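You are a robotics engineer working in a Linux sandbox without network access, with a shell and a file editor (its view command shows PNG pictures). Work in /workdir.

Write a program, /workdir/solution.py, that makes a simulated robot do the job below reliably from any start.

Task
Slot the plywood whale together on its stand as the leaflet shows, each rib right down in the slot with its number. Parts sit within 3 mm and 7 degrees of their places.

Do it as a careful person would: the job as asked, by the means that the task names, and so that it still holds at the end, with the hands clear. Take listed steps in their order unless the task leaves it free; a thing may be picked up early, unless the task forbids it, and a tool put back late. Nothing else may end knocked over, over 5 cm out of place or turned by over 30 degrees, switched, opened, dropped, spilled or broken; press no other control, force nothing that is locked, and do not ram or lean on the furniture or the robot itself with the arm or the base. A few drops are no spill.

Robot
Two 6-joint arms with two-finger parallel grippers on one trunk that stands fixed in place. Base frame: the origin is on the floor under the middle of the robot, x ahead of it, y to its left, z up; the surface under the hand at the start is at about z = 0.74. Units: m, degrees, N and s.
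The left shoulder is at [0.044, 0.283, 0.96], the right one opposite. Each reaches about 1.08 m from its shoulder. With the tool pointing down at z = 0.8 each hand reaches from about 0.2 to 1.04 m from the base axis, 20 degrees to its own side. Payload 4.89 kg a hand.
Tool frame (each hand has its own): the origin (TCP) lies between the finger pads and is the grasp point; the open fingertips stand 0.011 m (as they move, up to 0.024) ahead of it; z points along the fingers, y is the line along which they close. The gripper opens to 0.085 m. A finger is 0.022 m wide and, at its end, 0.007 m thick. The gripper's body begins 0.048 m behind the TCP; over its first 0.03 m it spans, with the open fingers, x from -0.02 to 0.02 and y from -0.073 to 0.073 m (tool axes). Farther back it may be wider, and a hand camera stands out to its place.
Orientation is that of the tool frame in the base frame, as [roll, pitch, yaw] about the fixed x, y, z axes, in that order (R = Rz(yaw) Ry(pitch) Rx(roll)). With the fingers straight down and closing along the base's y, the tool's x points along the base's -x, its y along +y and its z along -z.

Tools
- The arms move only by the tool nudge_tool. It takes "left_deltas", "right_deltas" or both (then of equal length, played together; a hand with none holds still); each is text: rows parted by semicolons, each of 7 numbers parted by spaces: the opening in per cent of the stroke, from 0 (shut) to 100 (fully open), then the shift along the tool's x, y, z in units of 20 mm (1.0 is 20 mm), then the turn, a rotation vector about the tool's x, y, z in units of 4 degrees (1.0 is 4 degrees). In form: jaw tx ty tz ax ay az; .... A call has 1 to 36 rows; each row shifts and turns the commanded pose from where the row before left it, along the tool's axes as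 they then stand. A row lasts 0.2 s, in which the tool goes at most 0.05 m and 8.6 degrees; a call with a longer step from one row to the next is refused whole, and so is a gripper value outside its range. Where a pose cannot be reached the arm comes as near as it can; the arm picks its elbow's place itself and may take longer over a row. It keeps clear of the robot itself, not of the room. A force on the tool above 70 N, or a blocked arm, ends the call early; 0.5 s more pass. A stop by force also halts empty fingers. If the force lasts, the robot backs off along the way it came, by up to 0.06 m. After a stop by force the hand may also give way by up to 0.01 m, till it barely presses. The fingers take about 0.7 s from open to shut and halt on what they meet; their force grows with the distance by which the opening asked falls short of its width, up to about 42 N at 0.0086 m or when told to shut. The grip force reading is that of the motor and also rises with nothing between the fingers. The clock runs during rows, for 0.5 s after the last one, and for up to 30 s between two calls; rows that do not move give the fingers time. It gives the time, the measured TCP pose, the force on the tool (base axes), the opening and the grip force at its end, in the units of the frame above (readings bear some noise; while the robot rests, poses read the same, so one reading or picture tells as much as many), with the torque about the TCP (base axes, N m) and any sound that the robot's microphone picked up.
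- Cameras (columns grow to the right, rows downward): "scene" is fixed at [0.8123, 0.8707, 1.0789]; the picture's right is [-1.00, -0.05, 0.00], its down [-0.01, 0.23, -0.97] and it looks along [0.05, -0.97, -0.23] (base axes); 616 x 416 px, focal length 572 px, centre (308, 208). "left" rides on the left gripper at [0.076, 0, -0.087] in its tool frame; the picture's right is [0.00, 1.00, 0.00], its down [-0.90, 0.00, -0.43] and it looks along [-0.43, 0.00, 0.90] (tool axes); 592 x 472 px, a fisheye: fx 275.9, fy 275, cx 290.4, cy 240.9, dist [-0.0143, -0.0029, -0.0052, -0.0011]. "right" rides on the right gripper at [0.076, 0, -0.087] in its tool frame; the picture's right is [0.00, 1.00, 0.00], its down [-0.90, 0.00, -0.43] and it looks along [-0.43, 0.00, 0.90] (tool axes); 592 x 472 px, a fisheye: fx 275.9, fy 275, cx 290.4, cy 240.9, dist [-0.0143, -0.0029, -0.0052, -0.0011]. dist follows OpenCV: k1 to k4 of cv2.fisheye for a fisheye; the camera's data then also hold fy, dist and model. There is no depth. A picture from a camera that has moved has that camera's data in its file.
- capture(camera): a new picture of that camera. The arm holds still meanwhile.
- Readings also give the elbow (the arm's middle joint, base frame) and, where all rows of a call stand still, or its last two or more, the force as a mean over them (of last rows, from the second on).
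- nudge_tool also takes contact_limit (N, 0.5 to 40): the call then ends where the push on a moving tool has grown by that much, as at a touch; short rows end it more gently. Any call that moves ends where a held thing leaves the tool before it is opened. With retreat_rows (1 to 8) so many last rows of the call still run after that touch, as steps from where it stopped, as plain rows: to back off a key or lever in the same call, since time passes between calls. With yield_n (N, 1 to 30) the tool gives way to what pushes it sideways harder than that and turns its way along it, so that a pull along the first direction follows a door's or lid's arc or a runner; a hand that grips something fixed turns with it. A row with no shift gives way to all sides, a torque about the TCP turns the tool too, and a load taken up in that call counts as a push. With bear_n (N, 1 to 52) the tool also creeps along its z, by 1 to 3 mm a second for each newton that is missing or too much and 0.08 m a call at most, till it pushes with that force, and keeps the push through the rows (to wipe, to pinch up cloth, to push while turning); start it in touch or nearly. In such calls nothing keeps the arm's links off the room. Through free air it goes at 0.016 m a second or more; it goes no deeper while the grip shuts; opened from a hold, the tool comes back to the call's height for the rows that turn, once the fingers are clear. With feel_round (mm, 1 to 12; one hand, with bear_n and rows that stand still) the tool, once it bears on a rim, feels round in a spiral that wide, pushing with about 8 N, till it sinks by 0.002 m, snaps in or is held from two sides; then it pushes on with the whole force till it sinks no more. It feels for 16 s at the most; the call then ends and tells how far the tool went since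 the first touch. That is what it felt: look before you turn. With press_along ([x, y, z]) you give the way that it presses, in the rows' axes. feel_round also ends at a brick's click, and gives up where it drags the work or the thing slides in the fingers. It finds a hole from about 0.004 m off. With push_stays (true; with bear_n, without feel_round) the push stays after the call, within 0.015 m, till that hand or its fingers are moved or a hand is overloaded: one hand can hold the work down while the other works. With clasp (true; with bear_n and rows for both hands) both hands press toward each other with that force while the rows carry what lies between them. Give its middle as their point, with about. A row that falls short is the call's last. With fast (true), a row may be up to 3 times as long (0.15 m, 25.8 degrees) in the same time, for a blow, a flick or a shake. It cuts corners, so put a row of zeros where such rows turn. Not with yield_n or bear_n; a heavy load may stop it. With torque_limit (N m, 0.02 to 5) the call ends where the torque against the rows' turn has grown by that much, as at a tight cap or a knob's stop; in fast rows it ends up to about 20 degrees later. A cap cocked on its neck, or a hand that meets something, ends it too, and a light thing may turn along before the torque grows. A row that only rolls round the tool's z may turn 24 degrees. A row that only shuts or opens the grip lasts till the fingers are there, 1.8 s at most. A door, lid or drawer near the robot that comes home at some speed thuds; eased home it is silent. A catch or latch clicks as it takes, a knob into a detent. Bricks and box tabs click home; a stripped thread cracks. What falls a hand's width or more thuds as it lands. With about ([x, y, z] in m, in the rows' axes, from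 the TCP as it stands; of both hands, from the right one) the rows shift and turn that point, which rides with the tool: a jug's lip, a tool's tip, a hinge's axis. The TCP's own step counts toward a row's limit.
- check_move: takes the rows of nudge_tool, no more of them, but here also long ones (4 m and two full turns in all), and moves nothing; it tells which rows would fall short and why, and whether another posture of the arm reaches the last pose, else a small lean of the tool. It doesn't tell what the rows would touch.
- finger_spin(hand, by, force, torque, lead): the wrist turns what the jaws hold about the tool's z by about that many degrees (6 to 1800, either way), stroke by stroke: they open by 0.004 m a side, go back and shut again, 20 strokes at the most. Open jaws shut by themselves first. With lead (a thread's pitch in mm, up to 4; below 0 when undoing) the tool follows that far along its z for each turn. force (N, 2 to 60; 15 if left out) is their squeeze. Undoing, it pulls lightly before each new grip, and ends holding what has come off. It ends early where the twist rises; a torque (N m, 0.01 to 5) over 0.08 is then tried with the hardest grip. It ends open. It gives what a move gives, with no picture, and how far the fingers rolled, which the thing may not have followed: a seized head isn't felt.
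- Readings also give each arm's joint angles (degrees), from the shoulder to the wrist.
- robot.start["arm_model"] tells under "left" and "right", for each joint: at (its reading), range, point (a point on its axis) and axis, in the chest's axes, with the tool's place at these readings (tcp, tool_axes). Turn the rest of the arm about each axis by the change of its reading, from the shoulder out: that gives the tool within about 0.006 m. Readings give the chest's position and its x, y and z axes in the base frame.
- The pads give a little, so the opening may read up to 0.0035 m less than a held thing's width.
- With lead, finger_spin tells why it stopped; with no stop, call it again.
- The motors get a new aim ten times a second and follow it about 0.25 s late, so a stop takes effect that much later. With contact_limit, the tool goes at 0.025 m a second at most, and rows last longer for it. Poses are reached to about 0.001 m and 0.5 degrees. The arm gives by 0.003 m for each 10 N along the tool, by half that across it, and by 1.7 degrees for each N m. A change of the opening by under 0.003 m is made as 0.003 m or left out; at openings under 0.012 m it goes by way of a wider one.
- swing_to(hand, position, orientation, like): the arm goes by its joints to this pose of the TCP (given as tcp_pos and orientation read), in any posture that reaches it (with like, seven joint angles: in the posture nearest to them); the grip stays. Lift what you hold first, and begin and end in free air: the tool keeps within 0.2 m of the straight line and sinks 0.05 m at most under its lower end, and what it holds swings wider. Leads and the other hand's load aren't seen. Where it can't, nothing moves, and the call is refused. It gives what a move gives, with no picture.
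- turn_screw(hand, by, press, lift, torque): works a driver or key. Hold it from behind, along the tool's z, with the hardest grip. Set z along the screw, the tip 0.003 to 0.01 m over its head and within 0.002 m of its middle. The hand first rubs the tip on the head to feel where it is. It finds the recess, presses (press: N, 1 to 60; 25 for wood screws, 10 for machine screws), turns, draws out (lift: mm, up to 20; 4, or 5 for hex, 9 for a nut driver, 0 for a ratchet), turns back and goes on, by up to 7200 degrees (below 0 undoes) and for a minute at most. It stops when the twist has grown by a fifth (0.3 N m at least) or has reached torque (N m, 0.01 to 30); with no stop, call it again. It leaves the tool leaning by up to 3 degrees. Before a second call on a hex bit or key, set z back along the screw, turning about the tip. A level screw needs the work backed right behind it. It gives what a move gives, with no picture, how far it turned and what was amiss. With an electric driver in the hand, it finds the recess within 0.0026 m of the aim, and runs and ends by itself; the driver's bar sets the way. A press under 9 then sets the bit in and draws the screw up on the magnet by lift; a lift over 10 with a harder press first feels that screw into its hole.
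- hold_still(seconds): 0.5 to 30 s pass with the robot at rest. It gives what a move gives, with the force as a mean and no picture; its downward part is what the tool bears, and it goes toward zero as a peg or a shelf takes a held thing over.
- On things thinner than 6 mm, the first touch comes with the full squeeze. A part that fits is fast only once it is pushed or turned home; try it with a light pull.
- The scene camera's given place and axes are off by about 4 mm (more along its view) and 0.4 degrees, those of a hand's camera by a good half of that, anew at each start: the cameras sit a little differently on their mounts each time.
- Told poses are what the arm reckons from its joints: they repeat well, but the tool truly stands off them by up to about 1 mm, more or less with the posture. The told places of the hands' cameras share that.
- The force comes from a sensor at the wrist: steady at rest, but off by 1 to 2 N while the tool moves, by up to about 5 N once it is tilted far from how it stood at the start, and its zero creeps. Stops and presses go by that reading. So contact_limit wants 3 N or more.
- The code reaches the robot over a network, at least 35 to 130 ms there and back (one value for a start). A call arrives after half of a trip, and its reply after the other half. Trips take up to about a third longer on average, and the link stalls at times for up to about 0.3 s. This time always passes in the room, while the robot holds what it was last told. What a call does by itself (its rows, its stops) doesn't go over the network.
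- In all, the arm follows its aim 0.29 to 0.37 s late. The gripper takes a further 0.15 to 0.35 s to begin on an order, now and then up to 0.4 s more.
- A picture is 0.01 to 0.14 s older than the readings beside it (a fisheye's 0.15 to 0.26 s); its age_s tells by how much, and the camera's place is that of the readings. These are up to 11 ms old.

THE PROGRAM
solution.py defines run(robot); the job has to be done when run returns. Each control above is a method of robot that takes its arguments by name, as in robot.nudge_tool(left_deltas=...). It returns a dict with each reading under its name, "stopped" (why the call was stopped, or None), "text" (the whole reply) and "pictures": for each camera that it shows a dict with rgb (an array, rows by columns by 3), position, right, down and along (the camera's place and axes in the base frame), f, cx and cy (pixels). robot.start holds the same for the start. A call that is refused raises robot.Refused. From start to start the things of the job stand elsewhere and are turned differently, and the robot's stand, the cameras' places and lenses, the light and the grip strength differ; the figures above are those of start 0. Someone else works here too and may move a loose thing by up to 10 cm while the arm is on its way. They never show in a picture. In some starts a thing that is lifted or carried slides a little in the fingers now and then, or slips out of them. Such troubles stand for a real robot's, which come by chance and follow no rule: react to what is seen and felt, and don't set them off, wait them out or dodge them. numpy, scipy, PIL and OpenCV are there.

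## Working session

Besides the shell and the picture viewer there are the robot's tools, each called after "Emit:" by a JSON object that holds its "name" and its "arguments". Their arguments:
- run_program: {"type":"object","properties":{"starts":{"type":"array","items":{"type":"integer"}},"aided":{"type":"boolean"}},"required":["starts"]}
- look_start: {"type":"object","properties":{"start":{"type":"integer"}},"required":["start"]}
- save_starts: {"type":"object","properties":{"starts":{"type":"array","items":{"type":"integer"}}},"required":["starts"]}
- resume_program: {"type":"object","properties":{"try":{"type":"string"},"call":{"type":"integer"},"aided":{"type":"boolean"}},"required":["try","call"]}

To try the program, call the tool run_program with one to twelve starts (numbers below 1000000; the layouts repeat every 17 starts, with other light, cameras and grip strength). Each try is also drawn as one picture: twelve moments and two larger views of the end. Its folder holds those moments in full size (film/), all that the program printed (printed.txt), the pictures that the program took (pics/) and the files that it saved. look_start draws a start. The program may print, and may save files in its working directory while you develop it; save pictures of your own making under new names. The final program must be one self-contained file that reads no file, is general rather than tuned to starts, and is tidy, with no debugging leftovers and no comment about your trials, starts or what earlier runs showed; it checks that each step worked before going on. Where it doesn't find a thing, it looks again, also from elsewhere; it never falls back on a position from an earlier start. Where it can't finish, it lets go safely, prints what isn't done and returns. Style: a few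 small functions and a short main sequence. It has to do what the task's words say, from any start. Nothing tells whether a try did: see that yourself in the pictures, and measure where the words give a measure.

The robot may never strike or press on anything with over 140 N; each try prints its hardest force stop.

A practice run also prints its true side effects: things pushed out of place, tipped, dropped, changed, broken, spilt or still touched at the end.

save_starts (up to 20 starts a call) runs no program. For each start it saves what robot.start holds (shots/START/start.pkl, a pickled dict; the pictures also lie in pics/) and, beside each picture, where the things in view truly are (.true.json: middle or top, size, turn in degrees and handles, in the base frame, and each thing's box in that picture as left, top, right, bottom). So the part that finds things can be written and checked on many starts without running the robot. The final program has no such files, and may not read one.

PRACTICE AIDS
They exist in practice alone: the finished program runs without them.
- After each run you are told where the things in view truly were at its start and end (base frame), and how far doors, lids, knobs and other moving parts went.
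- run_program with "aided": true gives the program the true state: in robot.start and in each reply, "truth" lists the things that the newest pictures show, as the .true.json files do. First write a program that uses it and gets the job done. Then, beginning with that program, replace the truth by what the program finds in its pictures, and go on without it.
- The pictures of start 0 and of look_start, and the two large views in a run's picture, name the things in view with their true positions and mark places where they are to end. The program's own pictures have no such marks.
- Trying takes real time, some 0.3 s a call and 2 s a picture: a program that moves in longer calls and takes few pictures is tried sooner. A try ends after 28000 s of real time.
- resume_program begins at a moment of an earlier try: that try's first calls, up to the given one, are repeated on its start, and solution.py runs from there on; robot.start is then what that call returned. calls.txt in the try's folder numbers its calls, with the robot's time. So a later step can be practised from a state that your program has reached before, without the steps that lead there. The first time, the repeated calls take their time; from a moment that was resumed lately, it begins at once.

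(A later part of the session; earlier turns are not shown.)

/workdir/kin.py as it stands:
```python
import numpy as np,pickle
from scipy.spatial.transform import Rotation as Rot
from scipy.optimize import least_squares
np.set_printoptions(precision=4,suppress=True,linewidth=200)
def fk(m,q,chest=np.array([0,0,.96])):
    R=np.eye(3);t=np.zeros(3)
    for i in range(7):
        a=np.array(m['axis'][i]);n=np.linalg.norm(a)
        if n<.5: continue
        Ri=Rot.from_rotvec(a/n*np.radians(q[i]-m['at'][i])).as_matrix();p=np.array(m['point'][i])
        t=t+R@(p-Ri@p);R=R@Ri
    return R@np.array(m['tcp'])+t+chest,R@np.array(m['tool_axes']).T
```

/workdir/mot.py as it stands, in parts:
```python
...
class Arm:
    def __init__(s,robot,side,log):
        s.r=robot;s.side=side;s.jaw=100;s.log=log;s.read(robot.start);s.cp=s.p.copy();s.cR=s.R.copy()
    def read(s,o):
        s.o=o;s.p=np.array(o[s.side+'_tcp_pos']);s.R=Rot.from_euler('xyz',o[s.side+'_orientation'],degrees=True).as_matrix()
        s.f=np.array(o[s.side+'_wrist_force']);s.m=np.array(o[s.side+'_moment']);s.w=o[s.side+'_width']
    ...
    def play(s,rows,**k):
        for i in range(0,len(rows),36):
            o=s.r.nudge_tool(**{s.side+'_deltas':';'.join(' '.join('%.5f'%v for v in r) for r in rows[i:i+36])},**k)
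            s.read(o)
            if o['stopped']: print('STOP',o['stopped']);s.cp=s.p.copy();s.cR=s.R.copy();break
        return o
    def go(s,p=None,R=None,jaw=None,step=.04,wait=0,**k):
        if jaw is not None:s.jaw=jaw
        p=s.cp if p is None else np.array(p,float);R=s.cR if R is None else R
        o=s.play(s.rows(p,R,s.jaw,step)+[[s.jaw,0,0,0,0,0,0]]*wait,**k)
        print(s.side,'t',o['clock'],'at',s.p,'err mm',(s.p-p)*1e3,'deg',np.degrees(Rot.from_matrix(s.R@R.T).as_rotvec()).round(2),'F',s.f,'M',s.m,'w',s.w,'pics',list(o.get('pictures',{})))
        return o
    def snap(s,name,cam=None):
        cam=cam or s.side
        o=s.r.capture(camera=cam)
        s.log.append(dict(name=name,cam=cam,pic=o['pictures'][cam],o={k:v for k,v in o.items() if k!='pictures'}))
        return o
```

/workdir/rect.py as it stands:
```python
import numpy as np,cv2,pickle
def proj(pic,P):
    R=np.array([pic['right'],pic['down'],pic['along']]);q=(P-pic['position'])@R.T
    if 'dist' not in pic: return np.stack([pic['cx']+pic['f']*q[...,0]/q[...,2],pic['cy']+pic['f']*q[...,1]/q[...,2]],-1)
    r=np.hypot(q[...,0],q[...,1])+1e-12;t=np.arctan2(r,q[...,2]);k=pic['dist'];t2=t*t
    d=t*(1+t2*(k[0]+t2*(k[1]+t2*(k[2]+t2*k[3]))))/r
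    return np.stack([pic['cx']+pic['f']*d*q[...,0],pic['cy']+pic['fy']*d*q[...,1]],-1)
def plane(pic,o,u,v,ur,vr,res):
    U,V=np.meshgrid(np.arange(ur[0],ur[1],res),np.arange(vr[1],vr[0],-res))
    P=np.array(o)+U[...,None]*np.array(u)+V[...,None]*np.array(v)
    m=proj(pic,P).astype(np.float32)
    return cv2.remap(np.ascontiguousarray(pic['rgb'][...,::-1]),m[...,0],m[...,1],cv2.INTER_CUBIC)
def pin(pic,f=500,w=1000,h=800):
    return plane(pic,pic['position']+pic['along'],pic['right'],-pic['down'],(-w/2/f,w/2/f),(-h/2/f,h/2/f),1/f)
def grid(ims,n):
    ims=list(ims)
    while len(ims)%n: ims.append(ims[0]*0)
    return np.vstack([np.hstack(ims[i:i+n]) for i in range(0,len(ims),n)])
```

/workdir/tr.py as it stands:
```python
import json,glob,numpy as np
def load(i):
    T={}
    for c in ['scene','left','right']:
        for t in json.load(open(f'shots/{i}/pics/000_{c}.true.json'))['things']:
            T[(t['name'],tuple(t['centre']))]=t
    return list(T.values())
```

View /workdir/v/a.png

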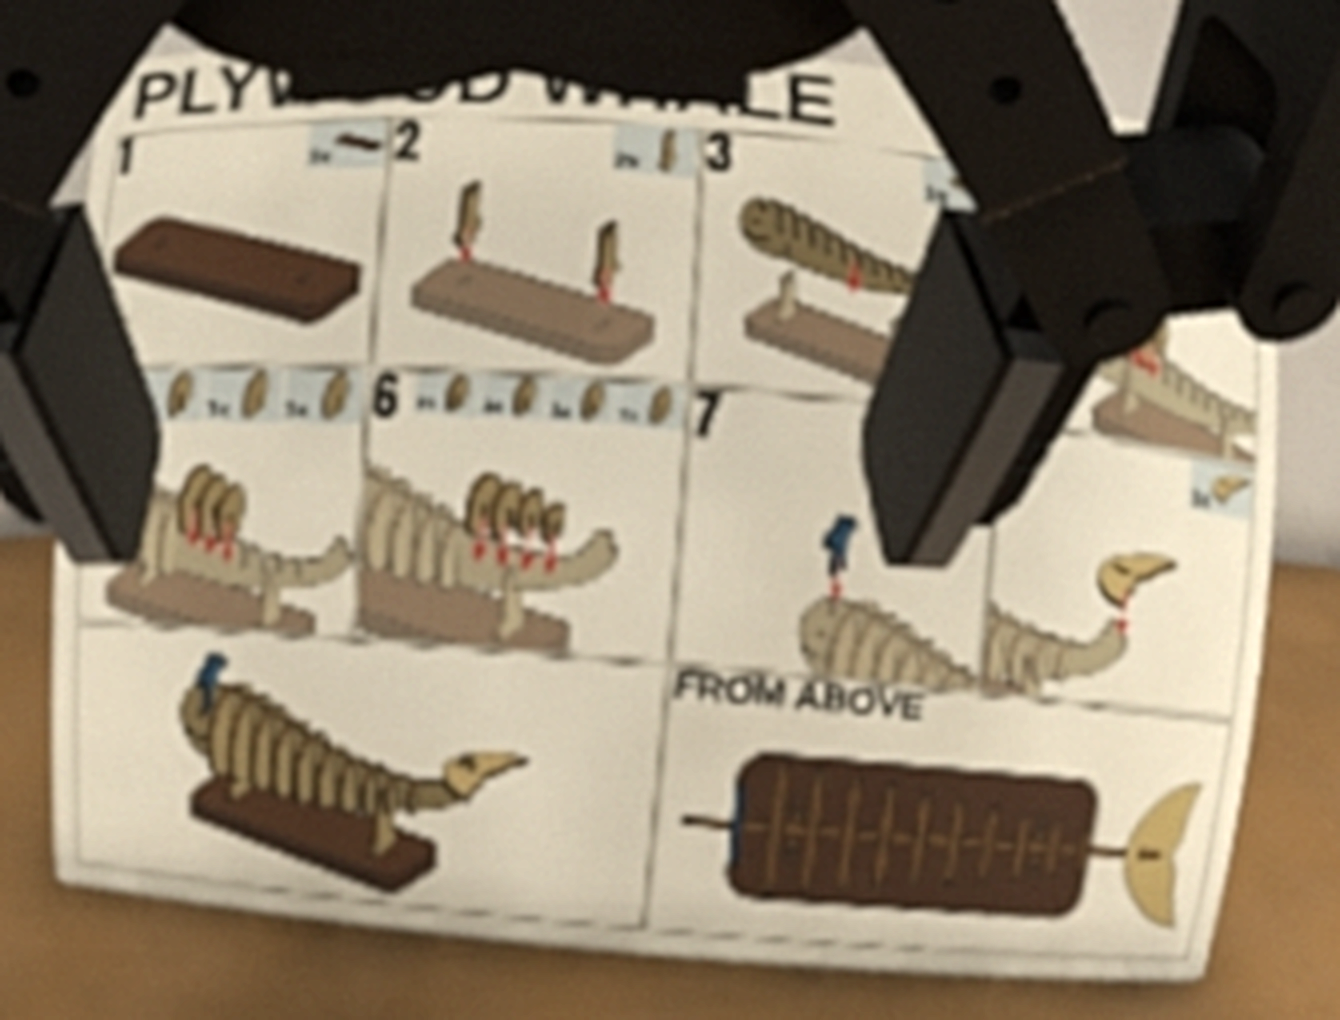

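```bash
cd /workdir; cat >> kin.py <<'E'
def down(yaw,pitch=0,roll=0):
    return Rot.from_euler('z',yaw,degrees=True).as_matrix()@np.diag([-1.,1,-1])@Rot.from_euler('yx',[pitch,roll],degrees=True).as_matrix()
def ik(side,p,R,flip=1):
    s=1 if side=='left' else -1
    B=np.array([.06,.42*s,.96]);z=R[:,2];W=p-.242*z-B
    rho=np.hypot(*W[:2]);az=np.arctan2(W[1],W[0])+s*np.arcsin(.134/rho)
    er=np.array([np.cos(az),np.sin(az),0]);n=np.array([-np.sin(az),np.cos(az),0])
    a=np.cross(z,n);a*=flip/np.linalg.norm(a)
    W4=W-.1*a;r,h=W4@er,W4[2];d=np.hypot(r,h)
    c=np.clip((d*d-.425**2-.392**2)/(2*.425*.392),-1,1);q4=np.arccos(c)
    q2=np.arctan2(r,h)-np.arctan2(.392*np.sin(q4),.425+.392*np.cos(q4))
    q5=q2+q4-np.arctan2(-a[2],a@er)
    q6=np.arccos(np.clip(-s*z@n,-1,1))*flip
    y0=np.cross(a,z);q7=np.arctan2(-R[:,1]@a,R[:,1]@y0)
    return .817-d,np.degrees([-s*az,q2,0,q4,q5,q6,s*q7])
E
python3 -c "
from kin import *
print(ik('left',np.array([0.8494, -0.0001, 1.0499]),Rot.from_euler('xyz',[179.9, 25.1, 179.9],degrees=True).as_matrix()),[21.9, 47.0, 0.0, 46.0, 116.4, 99.1, 19.9])
print(ik('right',np.array([0.5934, -0.4154, 1.0648]),down(0)),[-14.1, 4.3, 0.0, 97.1, 101.4, 90.0, -14.0])
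print(ik('left',np.array([.98,.05,.98]),down(0,-25)),ik('left',np.array([.98,-.08,.98]),down(0,-25)),ik('right',np.array([.97,-.31,.88]),down(0)))
s=pickle.load(open('shots/0/start.pkl','rb'))
for side in ('left','right'):
  for k in range(3):
    q=np.array([10,30,0,60,100,90,0])+np.random.uniform(-40,40,7)*[1,1,0,1,1,1,3];print(q,ik(side,*fk(s['arm_model'][side],q))[1])
"

```

```text
(np.float64(0.06494257260897796), array([ 21.8901,  46.9885,   0.    ,  46.0379, 116.4993,  99.1539,  19.9067])) [21.9, 47.0, 0.0, 46.0, 116.4, 99.1, 19.9]
(np.float64(0.2751623407856971), array([-14.055 ,   4.3115,   0.    ,  97.0163, 101.3278,  90.    , -14.055 ])) [-14.1, 4.3, 0.0, 97.1, 101.4, 90.0, -14.0]
(np.float64(-0.003587255360635977), array([ 15.7593,  76.0097,   0.    ,   0.    , 100.1793,  96.591 ,  14.3467])) (np.float64(-0.06314809046287129), array([ 23.4072,  76.8667,   0.    ,   0.    , 100.0344,  99.6652,  21.4215])) (np.float64(-0.005880707149178099), array([-1.5137, 78.6461,  0.    ,  0.    , 78.6461, 90.    , -1.5137]))
[  -6.7618   45.7846    0.       73.1244  105.6956  117.5782 -104.2931] [  -6.7648   45.7751    0.       73.1494  105.7052  117.5774 -104.2971]
[ 49.6716  69.307    0.      87.8659 109.678  124.2354  31.7123] [ 49.6673  69.3154   0.      87.8648 109.6804 124.2339  31.7059]
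[-8.1433 43.6912  0.     57.9801 71.2963 73.4347 63.5921] [-8.1476 43.6898  0.     57.989  71.2998 73.4338 63.5883]
[ 42.2362  31.0589   0.      31.0307  71.8855  82.2539 -59.0246] [ 42.2389  31.0611   0.      31.0445  71.9028  82.2501 -59.0146]
[ 41.8182  18.1673   0.      52.5485 127.7858  94.2477 -29.8067] [ 41.8199  18.1778   0.      52.5485 127.7967  94.2465 -29.7996]
[ -6.3422   9.6467   0.      97.8435 128.5455  59.1728 118.2217] [ -6.3379   9.653    0.      97.8546 128.5673  59.1704 118.2341]
```

```bash
cd /workdir; cat > reach.py <<'E'
from kin import *
from tr import load
for i in range(17):
    T=load(i);g=lambda n:[t for t in T if t['name']==n]
    sp=g('whale spine')[0];a=np.radians(sp['yaw']);u=np.array([np.cos(a),np.sin(a),0]);c=np.array(sp['centre'])
    out=[]
    for side,sg in(('left',1),('right',-1)):
      for off,tilt in((-.04,0),(-.04,30),(-.04,50),(-.04-.06*sg,50)):
        p=c+u*off;p[2]=.81
        R0=down(sp['yaw']+180,0) # x axis along spine
        for lean in range(0,60):
            R=Rot.from_rotvec(u*np.radians(lean)*-1).as_matrix()@Rot.from_rotvec(np.cross(u,[0,0,1])*np.radians(tilt)*sg).as_matrix()@R0
            assert lean==0 or R[0,2]>-0.3
            if ik(side,p,R)[0]>.003:break
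        out.append(lean)
    fl=g('tail fluke')[0];p=np.array(fl['centre'])
    for lean in range(60):
        if ik('right',p,down(0,-lean))[0]>.003:break
    st=g('whale stand')[0]
    print(i,sp['centre'][:2],sp['yaw'],'lean needed L',out[:4],'R',out[4:],'margin R0 %.3f'%ik('left',np.r_[(c-.04*u)[:2],.81],R0)[0],'| fluke lean',lean,'margin %.3f'%ik('right',p,down(0))[0], '| stand %.3f %.3f'%tuple(ik(s,np.r_[st['centre'][:2],.9],down(0))[0] for s in('left','right')))
E
python3 reach.py
```

```text
Traceback (most recent call last):
  File "/workdir/reach.py", line 13, in <module>
    assert lean==0 or R[0,2]>-0.3
           ^^^^^^^^^^^^^^^^^^^^^^
AssertionError
```

```bash
cd /workdir; sed -i 's/np.radians(lean)\*-1/np.radians(lean)/; s/np.radians(tilt)\*sg/np.radians(tilt)*sg/; /assert/d' reach.py; python3 - <<'E'
from kin import *
u=np.array([0,-1.,0]);print((Rot.from_rotvec(u*.3).as_matrix()@down(90))[:,2],(Rot.from_rotvec(np.cross(u,[0,0,1])*.3).as_matrix()@down(90))[:,2])
E
python3 reach.py
```

```text
[ 0.2955  0.     -0.9553] [ 0.     -0.2955 -0.9553]
0 [0.972, 0.002] -87.0 lean needed L [19, 6, 0, 0] R [30, 19, 19, 11] margin R0 -0.064 | fluke lean 0 margin 0.017 | stand 0.008 0.067
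1 [0.909, -0.015] -90.0 lean needed L [5, 0, 0, 0] R [11, 0, 0, 0] margin R0 -0.015 | fluke lean 0 margin 0.028 | stand 0.014 0.079
2 [1.008, -0.035] -78.0 lean needed L [41, 16, 9, 0] R [31, 29, 59, 41] margin R0 -0.106 | fluke lean 19 margin -0.071 | stand 0.021 0.040
3 [0.961, -0.048] -89.0 lean needed L [23, 9, 4, 0] R [20, 8, 4, 0] margin R0 -0.076 | fluke lean 0 margin 0.037 | stand 0.088 0.084
4 [0.984, -0.109] -90.0 lean needed L [46, 27, 33, 16] R [19, 9, 7, 3] margin R0 -0.124 | fluke lean 23 margin -0.084 | stand -0.045 0.057
5 [0.953, 0.056] -87.0 lean needed L [8, 0, 0, 0] R [36, 21, 20, 9] margin R0 -0.027 | fluke lean 0 margin 0.097 | stand 0.040 0.014
6 [0.95, -0.025] -84.0 lean needed L [16, 0, 0, 0] R [18, 9, 7, 3] margin R0 -0.053 | fluke lean 0 margin 0.056 | stand 0.032 0.110
7 [0.944, 0.077] -93.0 lean needed L [5, 0, 0, 0] R [46, 20, 16, 1] margin R0 -0.015 | fluke lean 0 margin 0.027 | stand 0.093 0.112
8 [0.977, 0.091] -96.0 lean needed L [12, 8, 9, 10] R [59, 45, 59, 18] margin R0 -0.044 | fluke lean 15 margin -0.055 | stand 0.040 -0.009
9 [0.966, 0.01] -87.0 lean needed L [16, 3, 0, 0] R [30, 18, 17, 9] margin R0 -0.055 | fluke lean 2 margin -0.004 | stand 0.093 0.087
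10 [0.965, 0.023] -79.0 lean needed L [14, 0, 0, 0] R [28, 21, 26, 21] margin R0 -0.045 | fluke lean 0 margin 0.014 | stand 0.035 0.076
11 [0.939, 0.107] -90.0 lean needed L [1, 0, 0, 0] R [59, 26, 26, 8] margin R0 0.001 | fluke lean 27 margin -0.091 | stand 0.107 0.069
12 [0.975, -0.059] -93.0 lean needed L [29, 18, 18, 11] R [24, 10, 5, 0] margin R0 -0.096 | fluke lean 23 margin -0.083 | stand -0.062 0.035
13 [0.99, -0.074] -90.0 lean needed L [38, 23, 26, 14] R [25, 14, 13, 7] margin R0 -0.114 | fluke lean 0 margin 0.034 | stand -0.010 0.036
14 [0.955, 0.139] -94.0 lean needed L [3, 0, 0, 0] R [59, 59, 59, 21] margin R0 -0.008 | fluke lean 0 margin 0.055 | stand 0.107 -0.002
15 [1.02, -0.001] -89.0 lean needed L [35, 24, 28, 18] R [59, 40, 59, 38] margin R0 -0.111 | fluke lean 0 margin 0.019 | stand 0.046 0.007
16 [0.97, 0.089] -97.0 lean needed L [10, 7, 8, 9] R [59, 38, 59, 11] margin R0 -0.039 | fluke lean 7 margin -0.023 | stand 0.026 -0.015
```

```bash
cd /workdir; python3 -c "
from rect import *
ims=[]
for i in range(17):
    s=pickle.load(open(f'shots/{i}/start.pkl','rb'))
    for c in ('left','right'):
        p=s['pictures'][c];a=p['rgb'][190:410,130:310,::-1].copy()
        if i<16:
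            cv2.putText(a,f'{i}{c[0]}',(2,14),0,.5,(255,255,255));ims.append(a)
        print(i,c[0],p['f'],p['fy'],p['cx'],p['cy'],p['dist'],p['rgb'].shape) if i<4 else 0
cv2.imwrite('v/a.png',grid(ims,8))
"
python3 - <<'E'
import sys;sys.path.insert(0,'/workdir')
from kin import *
for i in range(0,17,3):
    s=pickle.load(open(f'/workdir/shots/{i}/start.pkl','rb'))
    for c in ('left','right'):
        p=s['pictures'][c];R=Rot.from_euler('xyz',s[c+'_orientation'],degrees=True).as_matrix()
        print(i,c,R.T@(p['position']-s[c+'_tcp_pos']),R.T@p['along'],R.T@p['right'])
E
```

```text
0 l 275.9 275.0 290.4 240.9 [-0.0143 -0.0029 -0.0052 -0.0011] (472, 592, 3)
0 r 275.9 275.0 290.4 240.9 [-0.0143 -0.0029 -0.0052 -0.0011] (472, 592, 3)
1 l 275.9 275.0 290.4 240.9 [-0.0143 -0.0029 -0.0052 -0.0011] (472, 592, 3)
1 r 275.9 275.0 290.4 240.9 [-0.0143 -0.0029 -0.0052 -0.0011] (472, 592, 3)
2 l 275.9 275.0 290.4 240.9 [-0.0143 -0.0029 -0.0052 -0.0011] (472, 592, 3)
2 r 275.9 275.0 290.4 240.9 [-0.0143 -0.0029 -0.0052 -0.0011] (472, 592, 3)
3 l 275.9 275.0 290.4 240.9 [-0.0143 -0.0029 -0.0052 -0.0011] (472, 592, 3)
3 r 275.9 275.0 290.4 240.9 [-0.0143 -0.0029 -0.0052 -0.0011] (472, 592, 3)
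0 left [ 0.0754  0.0006 -0.0877] [-0.4317 -0.0006  0.902 ] [-0.0007  1.      0.0004]
0 right [ 0.0757  0.0009 -0.0868] [-0.4308 -0.0004  0.9025] [0.     1.     0.0005]
3 left [ 0.0747  0.0007 -0.0883] [-0.4315 -0.0002  0.9021] [-0.0011  1.     -0.0004]
3 right [ 0.0746  0.0008 -0.0863] [-0.4319  0.001   0.902 ] [ 0.0003  1.     -0.0009]
6 left [ 0.0767  0.0005 -0.0882] [-0.4305  0.001   0.9026] [-0.0013  1.     -0.0016]
6 right [ 0.0772  0.0002 -0.0867] [-0.4311  0.0012  0.9023] [-0.0002  1.     -0.0013]
9 left [ 0.0756 -0.0007 -0.0877] [-0.4308  0.001   0.9024] [ 0.0014  1.     -0.0004]
9 right [ 0.0754 -0.0006 -0.0868] [-0.4303  0.0012  0.9027] [ 0.0006  1.     -0.0011]
12 left [ 0.0758 -0.0006 -0.0882] [-0.4314 -0.0003  0.9022] [-0.0007  1.     -0.    ]
12 right [ 0.0757 -0.001  -0.0871] [-0.432   0.0007  0.9019] [-0.0005  1.     -0.001 ]
15 left [ 0.0763  0.0006 -0.0879] [-0.4297  0.0014  0.903 ] [-0.      1.     -0.0017]
15 right [ 0.0771  0.0003 -0.0864] [-0.4302  0.0016  0.9028] [-0.      1.     -0.0017]
```

View /workdir/v/a.png

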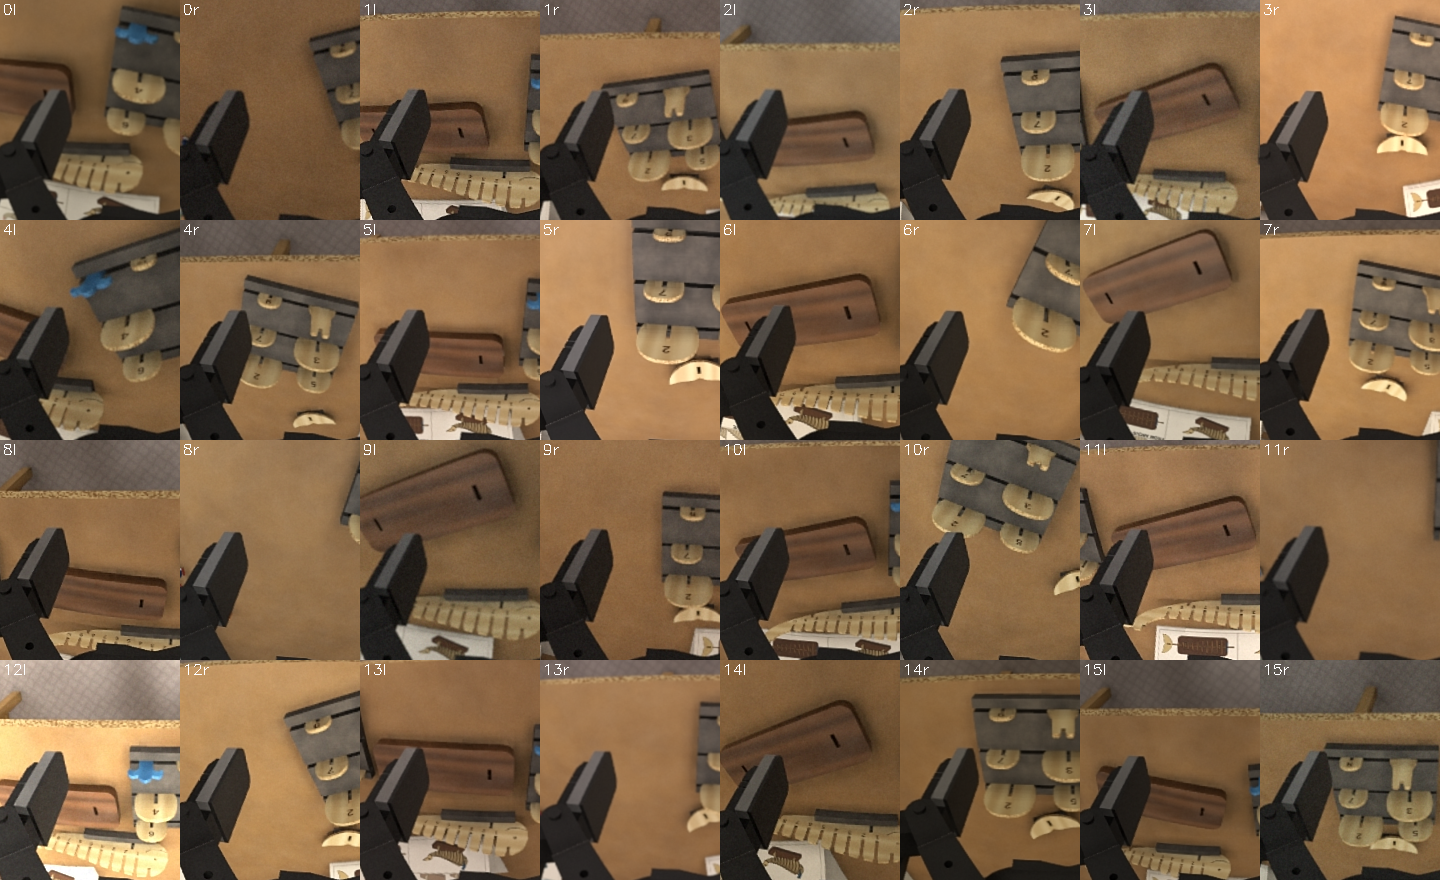

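```bash
cd /workdir; python3 - <<'E'
s=open('mot.py').read()
s=s.replace("def down(","import sys;sys.path.insert(0,'/workdir')\nfrom kin import ik\ndef down(",1)
s=s.replace("        o=s.play(s.rows","        m,q=ik(s.side,p,R)\n        if m<.002 or abs(q[6])>172: print('UNREACHABLE',p,m,q);return None\n        o=s.play(s.rows")
s=s.replace("print(s.side,'t',o['clock'],'at',s.p,","s.quiet or print(s.side[0],o['clock'],s.p,").replace(",'pics',list(o.get('pictures',{})))",")").replace("s.jaw=100;","s.jaw=100;s.quiet=False;").replace("(s.p-p)*1e3","((s.p-p)*1e3).round(1)")
s=s.replace("s.log.append(dict(name=name,","s.log.append(dict(name=name,p=s.p,R=s.R,w=s.w,")
open('mot.py','w').write(s)
E
cat > body.py <<'E'
import sys;sys.path.insert(0,'/workdir')
from mot import *
def run(robot):
    log=[];L=Arm(robot,'left',log);R=Arm(robot,'right',log)
    for i in range(4): L.go(wait=1)
    for i in range(4): L.go(L.cp+[0,0,.0003])
    L.quiet=R.quiet=True
    def view(A,name,p,R):
        if A.go(p,R,wait=3) is not None:
            A.snap(name);pic=log[-1]['pic'];print(name,((A.p-A.cp)*1e3).round(1),(A.R.T@(pic['position']-A.p)*1e3).round(1),A.R.T@pic['along'])
    for y in (.16,.10,.04,-.02,-.08,-.14):
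        view(L,'spine',[.89,y,.90],down(0,-50))
    for y in (-.16,-.06,.04,.14):
        view(L,'spine',[.84,y,.90],down(0,-60))
    for yaw in (0,45,90,-45,-90):
        view(L,'stand',[.78,0.02,.90],down(yaw))
    view(L,'stand',[.80,0.02,.89],down(0))
    for p in ([.80,.23,.90],[.72,.23,.90],[.66,.23,.90]):
        view(L,'rackL',p,down(0))
    for p in ([.70,.17,.90],[.70,.24,.90],[.70,.31,.90],[.78,.29,.91],[.78,.18,.91]):
        view(L,'rackL',p,down(0,-40))
    for yaw in (-80,80):
        view(L,'rackL',[.75,.24,.92],down(yaw))
    L.go([.6,.35,1.],down(0))
    for p in ([.80,-.41,.90],[.72,-.41,.90],[.66,-.41,.90]):
        view(R,'rackR',p,down(0))
    for p in ([.70,-.38,.90],[.70,-.47,.90],[.79,-.35,.91],[.79,-.46,.91]):
        view(R,'rackR',p,down(0,-40))
    for yaw in (-80,80):
        view(R,'rackR',[.75,-.41,.92],down(yaw))
    view(R,'fluke',[.94,-.387,.90],down(0))
    view(R,'fluke',[1.02,-.387,.87],down(0,-20))
    view(R,'fluke',[.96,-.387,.87],down(-80))
    view(R,'fluke',[.96,-.387,.80],down(-80))
    view(R,'fluke',[.96,-.42,.82],down(-90,-35))
    view(R,'fluke',[.95,-.387,.90],down(0))
    view(R,'stand',[.8,-.15,.90],down(0))
    for yaw in (-45,-90,45,90):
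        view(R,'stand',[.78,-.12,.90],down(yaw))
    pickle.dump(log,open('log.pkl','wb'))
E
cp body.py solution.py
```

```text
(no output)
```

Emit:
{"name": "run_program", "arguments": {"starts": [1], "aided": true}}

```text
start 1: the program ran to its end; ended at 141 s after 101 calls; force stops 0; side effects: none; picture: runs/004_start1/film.png
truly, at the start (base frame, m): whale stand middle [0.807, -0.068, 0.752], turned -84.0 degrees; forked post middle [0.683, 0.309, 0.788], turned -3.0 degrees; forked post middle [0.682, -0.389, 0.788], turned 10.0 degrees; whale spine middle [0.909, -0.015, 0.798], turned -90.0 degrees; whale rib middle [0.831, 0.278, 0.793], turned -3.0 degrees; whale rib middle [0.844, -0.451, 0.791], turned 10.0 degrees; whale rib middle [0.754, -0.367, 0.788], turned 10.0 degrees; whale rib middle [0.751, 0.182, 0.785], turned -3.0 degrees; whale rib middle [0.826, -0.345, 0.782], turned 10.0 degrees; whale rib middle [0.826, 0.17, 0.778], turned -3.0 degrees; whale rib middle [0.771, -0.47, 0.775], turned 10.0 degrees; whale rib middle [0.756, 0.287, 0.771], turned -3.0 degrees; whale rib middle [0.697, -0.478, 0.768], turned 10.0 degrees; whale rib middle [0.679, 0.236, 0.764], turned -3.0 degrees; water spout middle [0.675, 0.169, 0.779], turned -3.0 degrees; tail fluke middle [0.957, -0.387, 0.757], turned 0.0 degrees
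truly, at the end (base frame, m): whale stand middle [0.807, -0.068, 0.752], turned -84.0 degrees; forked post middle [0.683, 0.309, 0.788], turned -3.0 degrees; forked post middle [0.682, -0.389, 0.788], turned 10.0 degrees; whale spine middle [0.909, -0.015, 0.798], turned -90.0 degrees; whale rib middle [0.831, 0.278, 0.793], turned -3.0 degrees; whale rib middle [0.844, -0.451, 0.791], turned 10.0 degrees; whale rib middle [0.754, -0.367, 0.788], turned 10.0 degrees; whale rib middle [0.751, 0.182, 0.785], turned -3.0 degrees; whale rib middle [0.826, -0.345, 0.782], turned 10.0 degrees; whale rib middle [0.826, 0.17, 0.778], turned -3.0 degrees; whale rib middle [0.771, -0.47, 0.775], turned 10.0 degrees; whale rib middle [0.756, 0.287, 0.771], turned -3.0 degrees; whale rib middle [0.697, -0.478, 0.768], turned 10.0 degrees; whale rib middle [0.679, 0.236, 0.764], turned -3.0 degrees; water spout middle [0.675, 0.169, 0.779], turned -3.0 degrees; tail fluke middle [0.957, -0.387, 0.757], turned 0.0 degrees
2 -0.0005  0.9031]
stand [-0.5  0.4  0.1] [ 74.9  -0.4 -87.8] [-0.4299  0.0017  0.9029]
stand [-0.5  0.4  0.1] [ 75.5  -0.7 -87.8] [-0.4298  0.0003  0.9029]
stand [-0.6  0.4  0.2] [ 76.2  -0.9 -87.6] [-0.4315  0.0006  0.9021]
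stand [-0.4  0.4  0. ] [ 75.2   0.2 -87.8] [-0.4299 -0.0004  0.9029]
stand [-0.5  0.5  0. ] [ 75.2   1.  -88.1] [-0.4297 -0.0015  0.9031]
stand [-0.1 -0.2 -0.6] [ 75.   -0.5 -87.9] [-0.4288  0.0012  0.9033]
rackL [-0.1 -0.4 -0.7] [ 75.   -0.2 -88. ] [-0.4288 -0.0003  0.9033]
rackL [-0.2  0.  -0.6] [ 75.   -0.6 -87.9] [-0.4289  0.0003  0.9033]
rackL [0.  0.1 0.1] [ 75.   -0.2 -87.5] [-0.429  -0.0002  0.9034]
rackL [ 0.1 -0.1  0. ] [ 74.8  -0.4 -87.2] [-0.4296  0.0009  0.903 ]
rackL [ 0.2  0.  -0.7] [ 74.8  -0.1 -87.3] [-0.4297  0.0008  0.903 ]
rackL [ 0.  -0.2 -0.2] [ 74.8  -0.4 -87.1] [-0.4295  0.0005  0.9031]
rackL [ 0.3 -0.2 -0.4] [ 74.8  -0.4 -87.2] [-0.4298  0.0007  0.9029]
rackL [ 0.2 -0.3 -0.6] [ 74.5  -0.4 -87.3] [-0.4297  0.0007  0.903 ]
rackL [ 0.  -0.3 -0.3] [ 75.2   0.6 -87.9] [-0.4304 -0.      0.9026]
rackL [ 0.  -0.6 -0.3] [ 76.1  -0.6 -87.9] [-0.4314  0.0009  0.9021]
rackR [-0.3 -0.3 -0.6] [ 74.6   0.1 -86.9] [-0.4297  0.0001  0.903 ]
rackR [-0.9 -0.3 -0.7] [ 74.7  -0.2 -87.1] [-0.4295  0.0007  0.903 ]
rackR [-0.6 -0.4 -0.4] [ 74.4   0.2 -86.8] [-0.4296  0.0001  0.903 ]
rackR [-0.6 -0.4 -0.6] [ 75.2   0.1 -86.2] [-0.4288  0.0001  0.9034]
rackR [-0.6 -0.6 -0.8] [ 75.   -0.1 -86.3] [-0.4302 -0.0004  0.9027]
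rackR [-0.3 -0.6 -0.3] [ 75.1   0.1 -86.1] [-0.4304 -0.0002  0.9026]
rackR [-1.2 -0.6 -0.3] [ 75.   -0.2 -86.2] [-0.4287  0.0002  0.9034]
rackR [-0.8 -0.5 -0.3] [ 75.5   1.  -86.7] [-0.4292  0.0001  0.9033]
rackR [-0.6 -0.3 -0.8] [ 75.5  -1.3 -86.9] [-0.4312  0.0008  0.9022]
fluke [-0.8 -0.5 -0.8] [ 74.4  -0.  -86.7] [-0.43    0.0003  0.9028]
fluke [-0.7 -0.2 -0.2] [ 74.6   0.1 -86.6] [-0.4295 -0.0004  0.9031]
fluke [-0.6 -0.1 -0.6] [ 75.4   1.1 -87. ] [-0.429  -0.001   0.9033]
fluke [-0.4 -0.1 -0.4] [ 75.4   1.  -86.9] [-0.4288 -0.0006  0.9034]
fluke [-0.3  0.1 -0.3] [ 75.7   1.  -86.8] [-0.4303 -0.001   0.9027]
fluke [-0.8 -0.2 -0.7] [ 74.6  -0.1 -87. ] [-0.4302  0.0012  0.9028]
stand [-1.2 -0.9 -0.6] [ 75.1  -0.2 -87. ] [-0.4305  0.0012  0.9027]
stand [-1.4 -1.2 -0.1] [ 75.2   0.6 -86.6] [-0.4302  0.0006  0.9027]
stand [-1.4 -1.1  0. ] [ 75.4   1.1 -86.9] [-0.4303 -0.0011  0.9027]
stand [-1.4 -0.9 -0.3] [ 75.1  -0.8 -86.7] [-0.4298 -0.0002  0.9029]
stand [-1.4 -0.8 -0.4] [ 75.7  -0.9 -86.9] [-0.431   0.0008  0.9024]
```

```bash
cd /workdir; head -19 runs/004_start1/printed.txt | cut -c1-150; python3 -c "
from rect import *
L=pickle.load(open('runs/004_start1/log.pkl','rb'))
print([(i,l['name']) for i,l in enumerate(L)])
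cv2.imwrite('v/a.png',grid([L[i]['pic']['rgb'][::-1,::-1,::-1] for i in (1,4,6,15,19,21,29,36,38)],3))
"
```

```text
l 1.1 [0.5465 0.1263 1.0254] err mm [0. 0. 0.] deg [0. 0. 0.] F [ 0.  -0.1 -0.2] M [0.02 0.01 0.  ] w 0.0851
l 2.2 [0.5465 0.1263 1.0254] err mm [0. 0. 0.] deg [0. 0. 0.] F [ 0.  -0.2  0. ] M [ 0.03 -0.01  0.01] w 0.0851
l 3.4 [0.5465 0.1264 1.0254] err mm [0.  0.1 0. ] deg [0. 0. 0.] F [-0.3  0.3  0. ] M [-0.05 -0.05  0.  ] w 0.0851
l 4.5 [0.5465 0.1264 1.0254] err mm [0.  0.1 0. ] deg [0. 0. 0.] F [-0.1  0.1 -0.5] M [-0.02 -0.02  0.  ] w 0.0851
l 5.4 [0.5465 0.1264 1.0254] err mm [ 0.   0.1 -0.3] deg [0. 0. 0.] F [0.  0.1 0.2] M [-0.01  0.    0.  ] w 0.0851
l 6.3 [0.5465 0.1264 1.0254] err mm [ 0.   0.1 -0.6] deg [0. 0. 0.] F [0.1 0.  0. ] M [0.   0.01 0.01] w 0.0851
l 7.2 [0.5465 0.1266 1.0264] err mm [0.  0.3 0.1] deg [0. 0. 0.] F [-0.1  0.2 -0.1] M [-0.04 -0.02  0.  ] w 0.0851
l 8.2 [0.5465 0.1266 1.0263] err mm [ 0.   0.3 -0.3] deg [0. 0. 0.] F [-0.3  0.   0.2] M [-0.02 -0.04  0.  ] w 0.0851
spine [ 0.   0.1 -0.3] [ 74.5  -0.4 -86.7] [-0.429  -0.      0.9032]
spine [ 0.4  0.1 -0.3] [ 74.8  -0.3 -87.4] [-0.4296 -0.0005  0.903 ]
spine [-0.1 -0.3 -0.3] [ 74.8  -0.3 -87.1] [-0.4296 -0.0005  0.903 ]
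spine [-0.4 -0.3  0.2] [ 74.6  -0.2 -86.7] [-0.4296  0.0003  0.903 ]
spine [-0.7  0.3 -0.2] [ 74.3  -0.1 -87. ] [-0.4296 -0.0007  0.9031]
spine [ 0.  -0.8 -0.1] [ 74.6  -0.  -87.2] [-0.4291  0.0002  0.9032]
spine [-0.1 -0.2 -0.1] [ 74.7  -0.4 -86.8] [-0.4296  0.0008  0.903 ]
spine [-0.2 -0.2 -0.5] [ 74.5  -0.4 -86.8] [-0.429   0.0009  0.9033]
spine [-0.3 -0.4 -0.1] [ 74.8  -0.4 -86.9] [-0.4293  0.0005  0.9031]
spine [-0.2 -0.1 -0.1] [ 74.4  -0.6 -86.8] [-0.4292 -0.0005  0.9031]
stand [-0.5  0.4  0.1] [ 74.9  -0.4 -87.8] [-0.4299  0.0017  0.9029]
[(0, 'spine'), (1, 'spine'), (2, 'spine'), (3, 'spine'), (4, 'spine'), (5, 'spine'), (6, 'spine'), (7, 'spine'), (8, 'spine'), (9, 'spine'), (10, 'stand'), (11, 'stand'), (12, 'stand'), (13, 'stand'), (14, 'stand'), (15, 'stand'), (16, 'rackL'), (17, 'rackL'), (18, 'rackL'), (19, 'rackL'), (20, 'rackL'), (21, 'rackL'), (22, 'rackL'), (23, 'rackL'), (24, 'rackL'), (25, 'rackL'), (26, 'rackR'), (27, 'rackR'), (28, 'rackR'), (29, 'rackR'), (30, 'rackR'), (31, 'rackR'), (32, 'rackR'), (33, 'rackR'), (34, 'rackR'), (35, 'fluke'), (36, 'fluke'), (37, 'fluke'), (38, 'fluke'), (39, 'fluke'), (40, 'fluke'), (41, 'stand'), (42, 'stand'), (43, 'stand'), (44, 'stand'), (45, 'stand')]
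```

View /workdir/v/a.png

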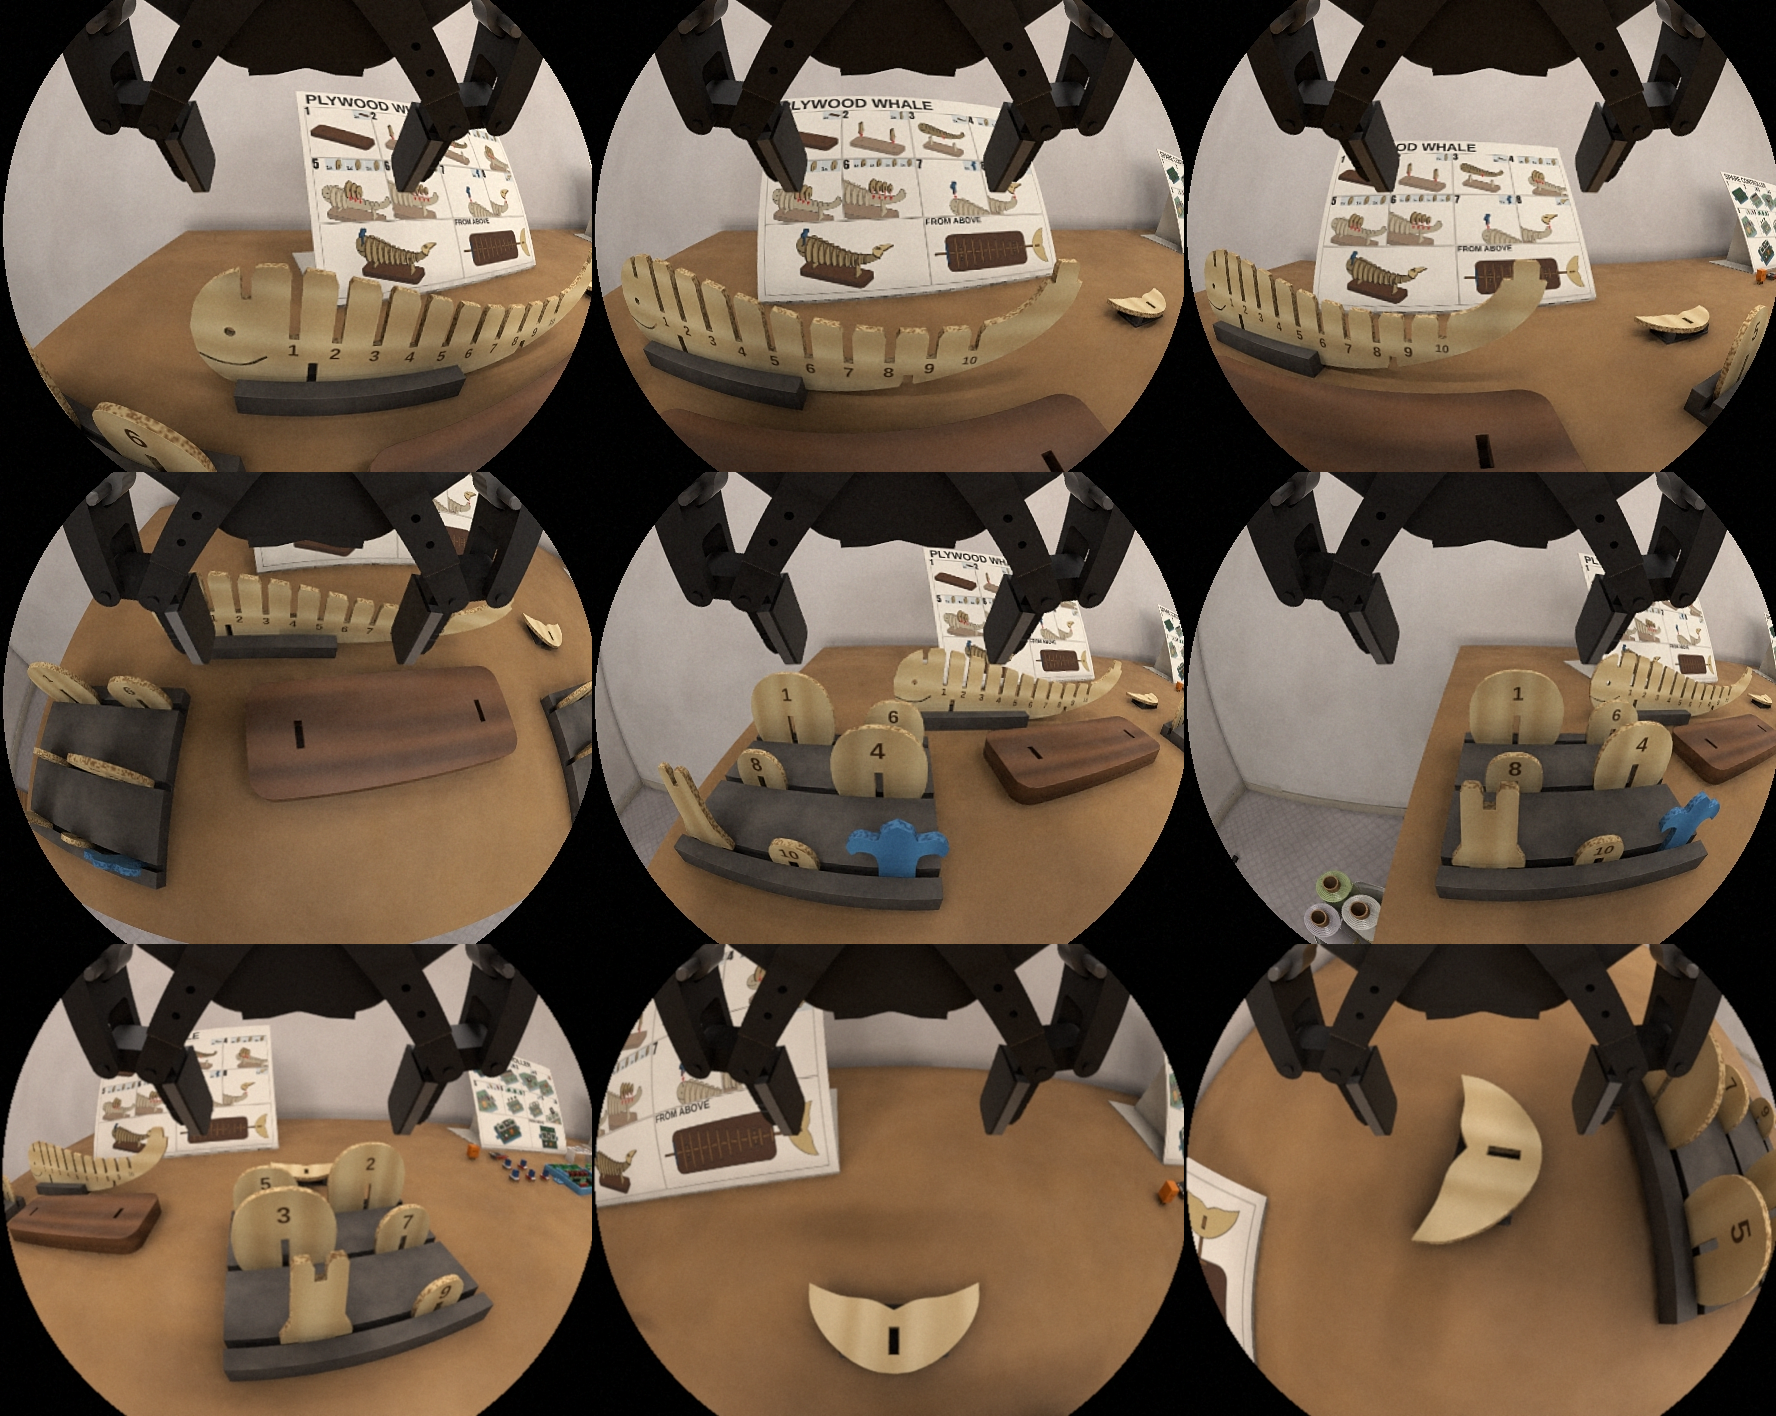

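```bash
cd /workdir; cat > ba.py <<'E'
from rect import *
from scipy.spatial.transform import Rotation as Rot
from scipy.optimize import least_squares
import sys
np.set_printoptions(precision=3,suppress=True,linewidth=200)
def rays(pic,uv):
    K=np.array([[pic['f'],0,pic['cx']],[0,pic['fy'],pic['cy']],[0,0,1.]])
    n=cv2.fisheye.undistortPoints(np.array(uv,float)[None],K,pic['dist'])[0];v=np.c_[n,np.ones(len(n))]
    return v/np.linalg.norm(v,axis=1,keepdims=True)
def camR(p):
    u,_,vt=np.linalg.svd(np.array([p['right'],p['down'],p['along']]).T);return u@vt
if __name__=='__main__':
  L=pickle.load(open(sys.argv[1],'rb'))
  sift=cv2.SIFT_create(3000,contrastThreshold=.012)
  for l in L:
    g=cv2.cvtColor(l['pic']['rgb'],cv2.COLOR_RGB2GRAY)
    m=np.zeros_like(g);cv2.circle(m,(290,241),280,255,-1);m[395:]=0;m[275:,40:215]=0;m[275:,370:550]=0
    k,d=sift.detectAndCompute(g,m);l['uv']=np.array([q.pt for q in k])-0.25;l['d']=np.sqrt(d/d.sum(1,keepdims=True));l['sz']=np.array([q.size for q in k]);l['Rc']=camR(l['pic'])
  M=[];bf=cv2.BFMatcher()
  for i in range(len(L)):
    for j in range(i):
      a,b=L[i],L[j];t=a['pic']['position']-b['pic']['position']
      if not .02<np.linalg.norm(t)<.3: continue
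      mm=[(m.queryIdx,m.trainIdx) for m,n in bf.knnMatch(a['d'],b['d'],2) if m.distance<.7*n.distance]
      if len(mm)<8: continue
      ia,ib=np.array(mm).T;k=(a['sz'][ia]<9)&(b['sz'][ib]<9);ia,ib=ia[k],ib[k]
      if len(ia)<5: continue
      M+=[(i,j,*a['uv'][x],*b['uv'][y]) for x,y in zip(ia,ib)]
  M=np.array(M);I,J=M[:,0].astype(int),M[:,1].astype(int);print(len(M))
  side=np.array([l['cam']=='right' for l in L]).astype(int)
  R0=Rot.from_matrix(np.array([[0,1,0],[-.9026,0,-.4305],[-.4305,0,.9026]]).T).as_matrix()
  for base in ('cam','tcp','camp+tcpR'):
   for free in (0,1):
    def poses(x):
      Rs=[];ps=[]
      for n,l in enumerate(L):
        h=x[6*side[n]:6*side[n]+6]
        R=l['Rc'] if base=='cam' else l['R']@R0
        p=l['pic']['position'] if base!='tcp' else l['p']+l['R']@[.0757,0,-.0873]
        e=x[14+6*n:20+6*n] if free else np.zeros(6)
        Rs.append(R@Rot.from_rotvec((h[3:]+e[3:])*np.pi/180).as_matrix());ps.append(p+R@h[:3]/1e3+e[:3]/1e3)
      return np.array(Rs),np.array(ps)
    def res(x):
      Rs,ps=poses(x);ra=rays(L[0]['pic'],M[:,2:4]-x[12:14]);rb=rays(L[0]['pic'],M[:,4:6]-x[12:14])
      A=np.einsum('nij,nj->ni',Rs[I],ra);B=np.einsum('nij,nj->ni',Rs[J],rb);t=ps[I]-ps[J];t/=np.linalg.norm(t,axis=1,keepdims=True)
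      e=(np.cross(A,B)*t).sum(1)/np.sqrt((np.cross(t,A)**2).sum(1)+(np.cross(t,B)**2).sum(1))*275
      return np.r_[e/.3,x[12:14]/.5,(x[14:].reshape(-1,6)/[.5,.5,.5,.05,.05,.05]).ravel()]
    if free and base!='cam':continue
    x=least_squares(res,np.zeros(14),loss='cauchy',f_scale=5).x if not free else np.r_[x,np.zeros(6*len(L))]
    x=least_squares(res,x,loss='cauchy',f_scale=1.,max_nfev=25).x
    e=res(x)[:len(M)]*.3
    print(base,free,x[:6],x[6:12],x[12:14],'med',np.median(abs(e)),(abs(e)<.5).mean())
    if base=='cam':
      if free: print(x[14:].reshape(-1,6).std(0))
      Rs,ps=poses(x)
      for l,R,p in zip(L,Rs,ps): l['cal%d'%free]=dict(l['pic'],position=p,right=R[:,0],down=R[:,1],along=R[:,2],cx=l['pic']['cx']+x[12],cy=l['pic']['cy']+x[13])
  for l in L: del l['d']
  pickle.dump(L,open(sys.argv[2],'wb'))
E
time python3 ba.py runs/004_start1/log.pkl cal4.pkl
```

```text
9165
cam 0 [ 1.93  -0.039 -2.09  -0.28  -0.263  0.07 ] [-0.586 -0.174 -3.515 -0.415  0.243  0.134] [0.125 0.068] med 0.3248814912128745 0.6236770321876705
cam 1 [ 1.735  0.624 -2.37  -0.275 -0.195  0.104] [-0.552  0.079 -3.556 -0.417  0.281  0.187] [0.344 0.35 ] med 0.27023024391365963 0.6494271685761047
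[0.394 0.243 0.407 0.092 0.037 0.031]
tcp 0 [ 1.89   0.135 -1.924 -0.289 -0.244  0.084] [-0.596 -0.424 -3.05  -0.446  0.249  0.121] [0.137 0.434] med 0.3157120205192416 0.6247681396617567
camp+tcpR 0 [ 1.769  0.133 -2.06  -0.271 -0.25   0.068] [-0.575 -0.131 -3.43  -0.47   0.239  0.131] [0.093 0.33 ] med 0.334813256829126 0.6205128205128205
real	0m27.672s
user	0m37.323s
sys	0m0.664s
```

```bash
cd /workdir; cat >> rect.py <<'E'
def ticks(im,ur,vr,res,step=.01):
    im=im.copy()
    for u in np.arange(np.ceil(ur[0]/step-1e-6),ur[1]/step)*step:
        x=int(round((u-ur[0])/res))
        for v in np.arange(np.ceil(vr[0]/step-1e-6),vr[1]/step)*step:
            cv2.circle(im,(x,int(round((vr[1]-v)/res))),1,(255,0,0),-1)
        if round(u/step)%2==0: cv2.putText(im,'%d'%round(u*1e3),(x-10,12),0,.4,(255,255,255))
    for v in np.arange(np.ceil(vr[0]/step-1e-6),vr[1]/step)*step:
        cv2.putText(im,'%d'%round(v*1e3),(0,int((vr[1]-v)/res)+4),0,.4,(255,255,255))
    return im
E
python3 -c "
from rect import *
L=pickle.load(open('cal4.pkl','rb'))
ur=(-.195,.195);vr=(0,.13);res=.0002
ims=[plane(L[i]['cal1'],[.906,-.015,.74],[0,-1,0],[0,0,1],ur,vr,res) for i in range(10)]
U=np.arange(*ur,res)
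W=np.array([np.exp(-((U+(L[i]['cal1']['position'][1]+.015))/.035)**2) for i in range(10)])[:,None,:,None]+1e-12
m=((np.array(ims)*W).sum(0)/W.sum(0)).astype(np.uint8)
cv2.imwrite('v/a.png',ticks(m,ur,vr,res))
"
```

```text
(no output)
```

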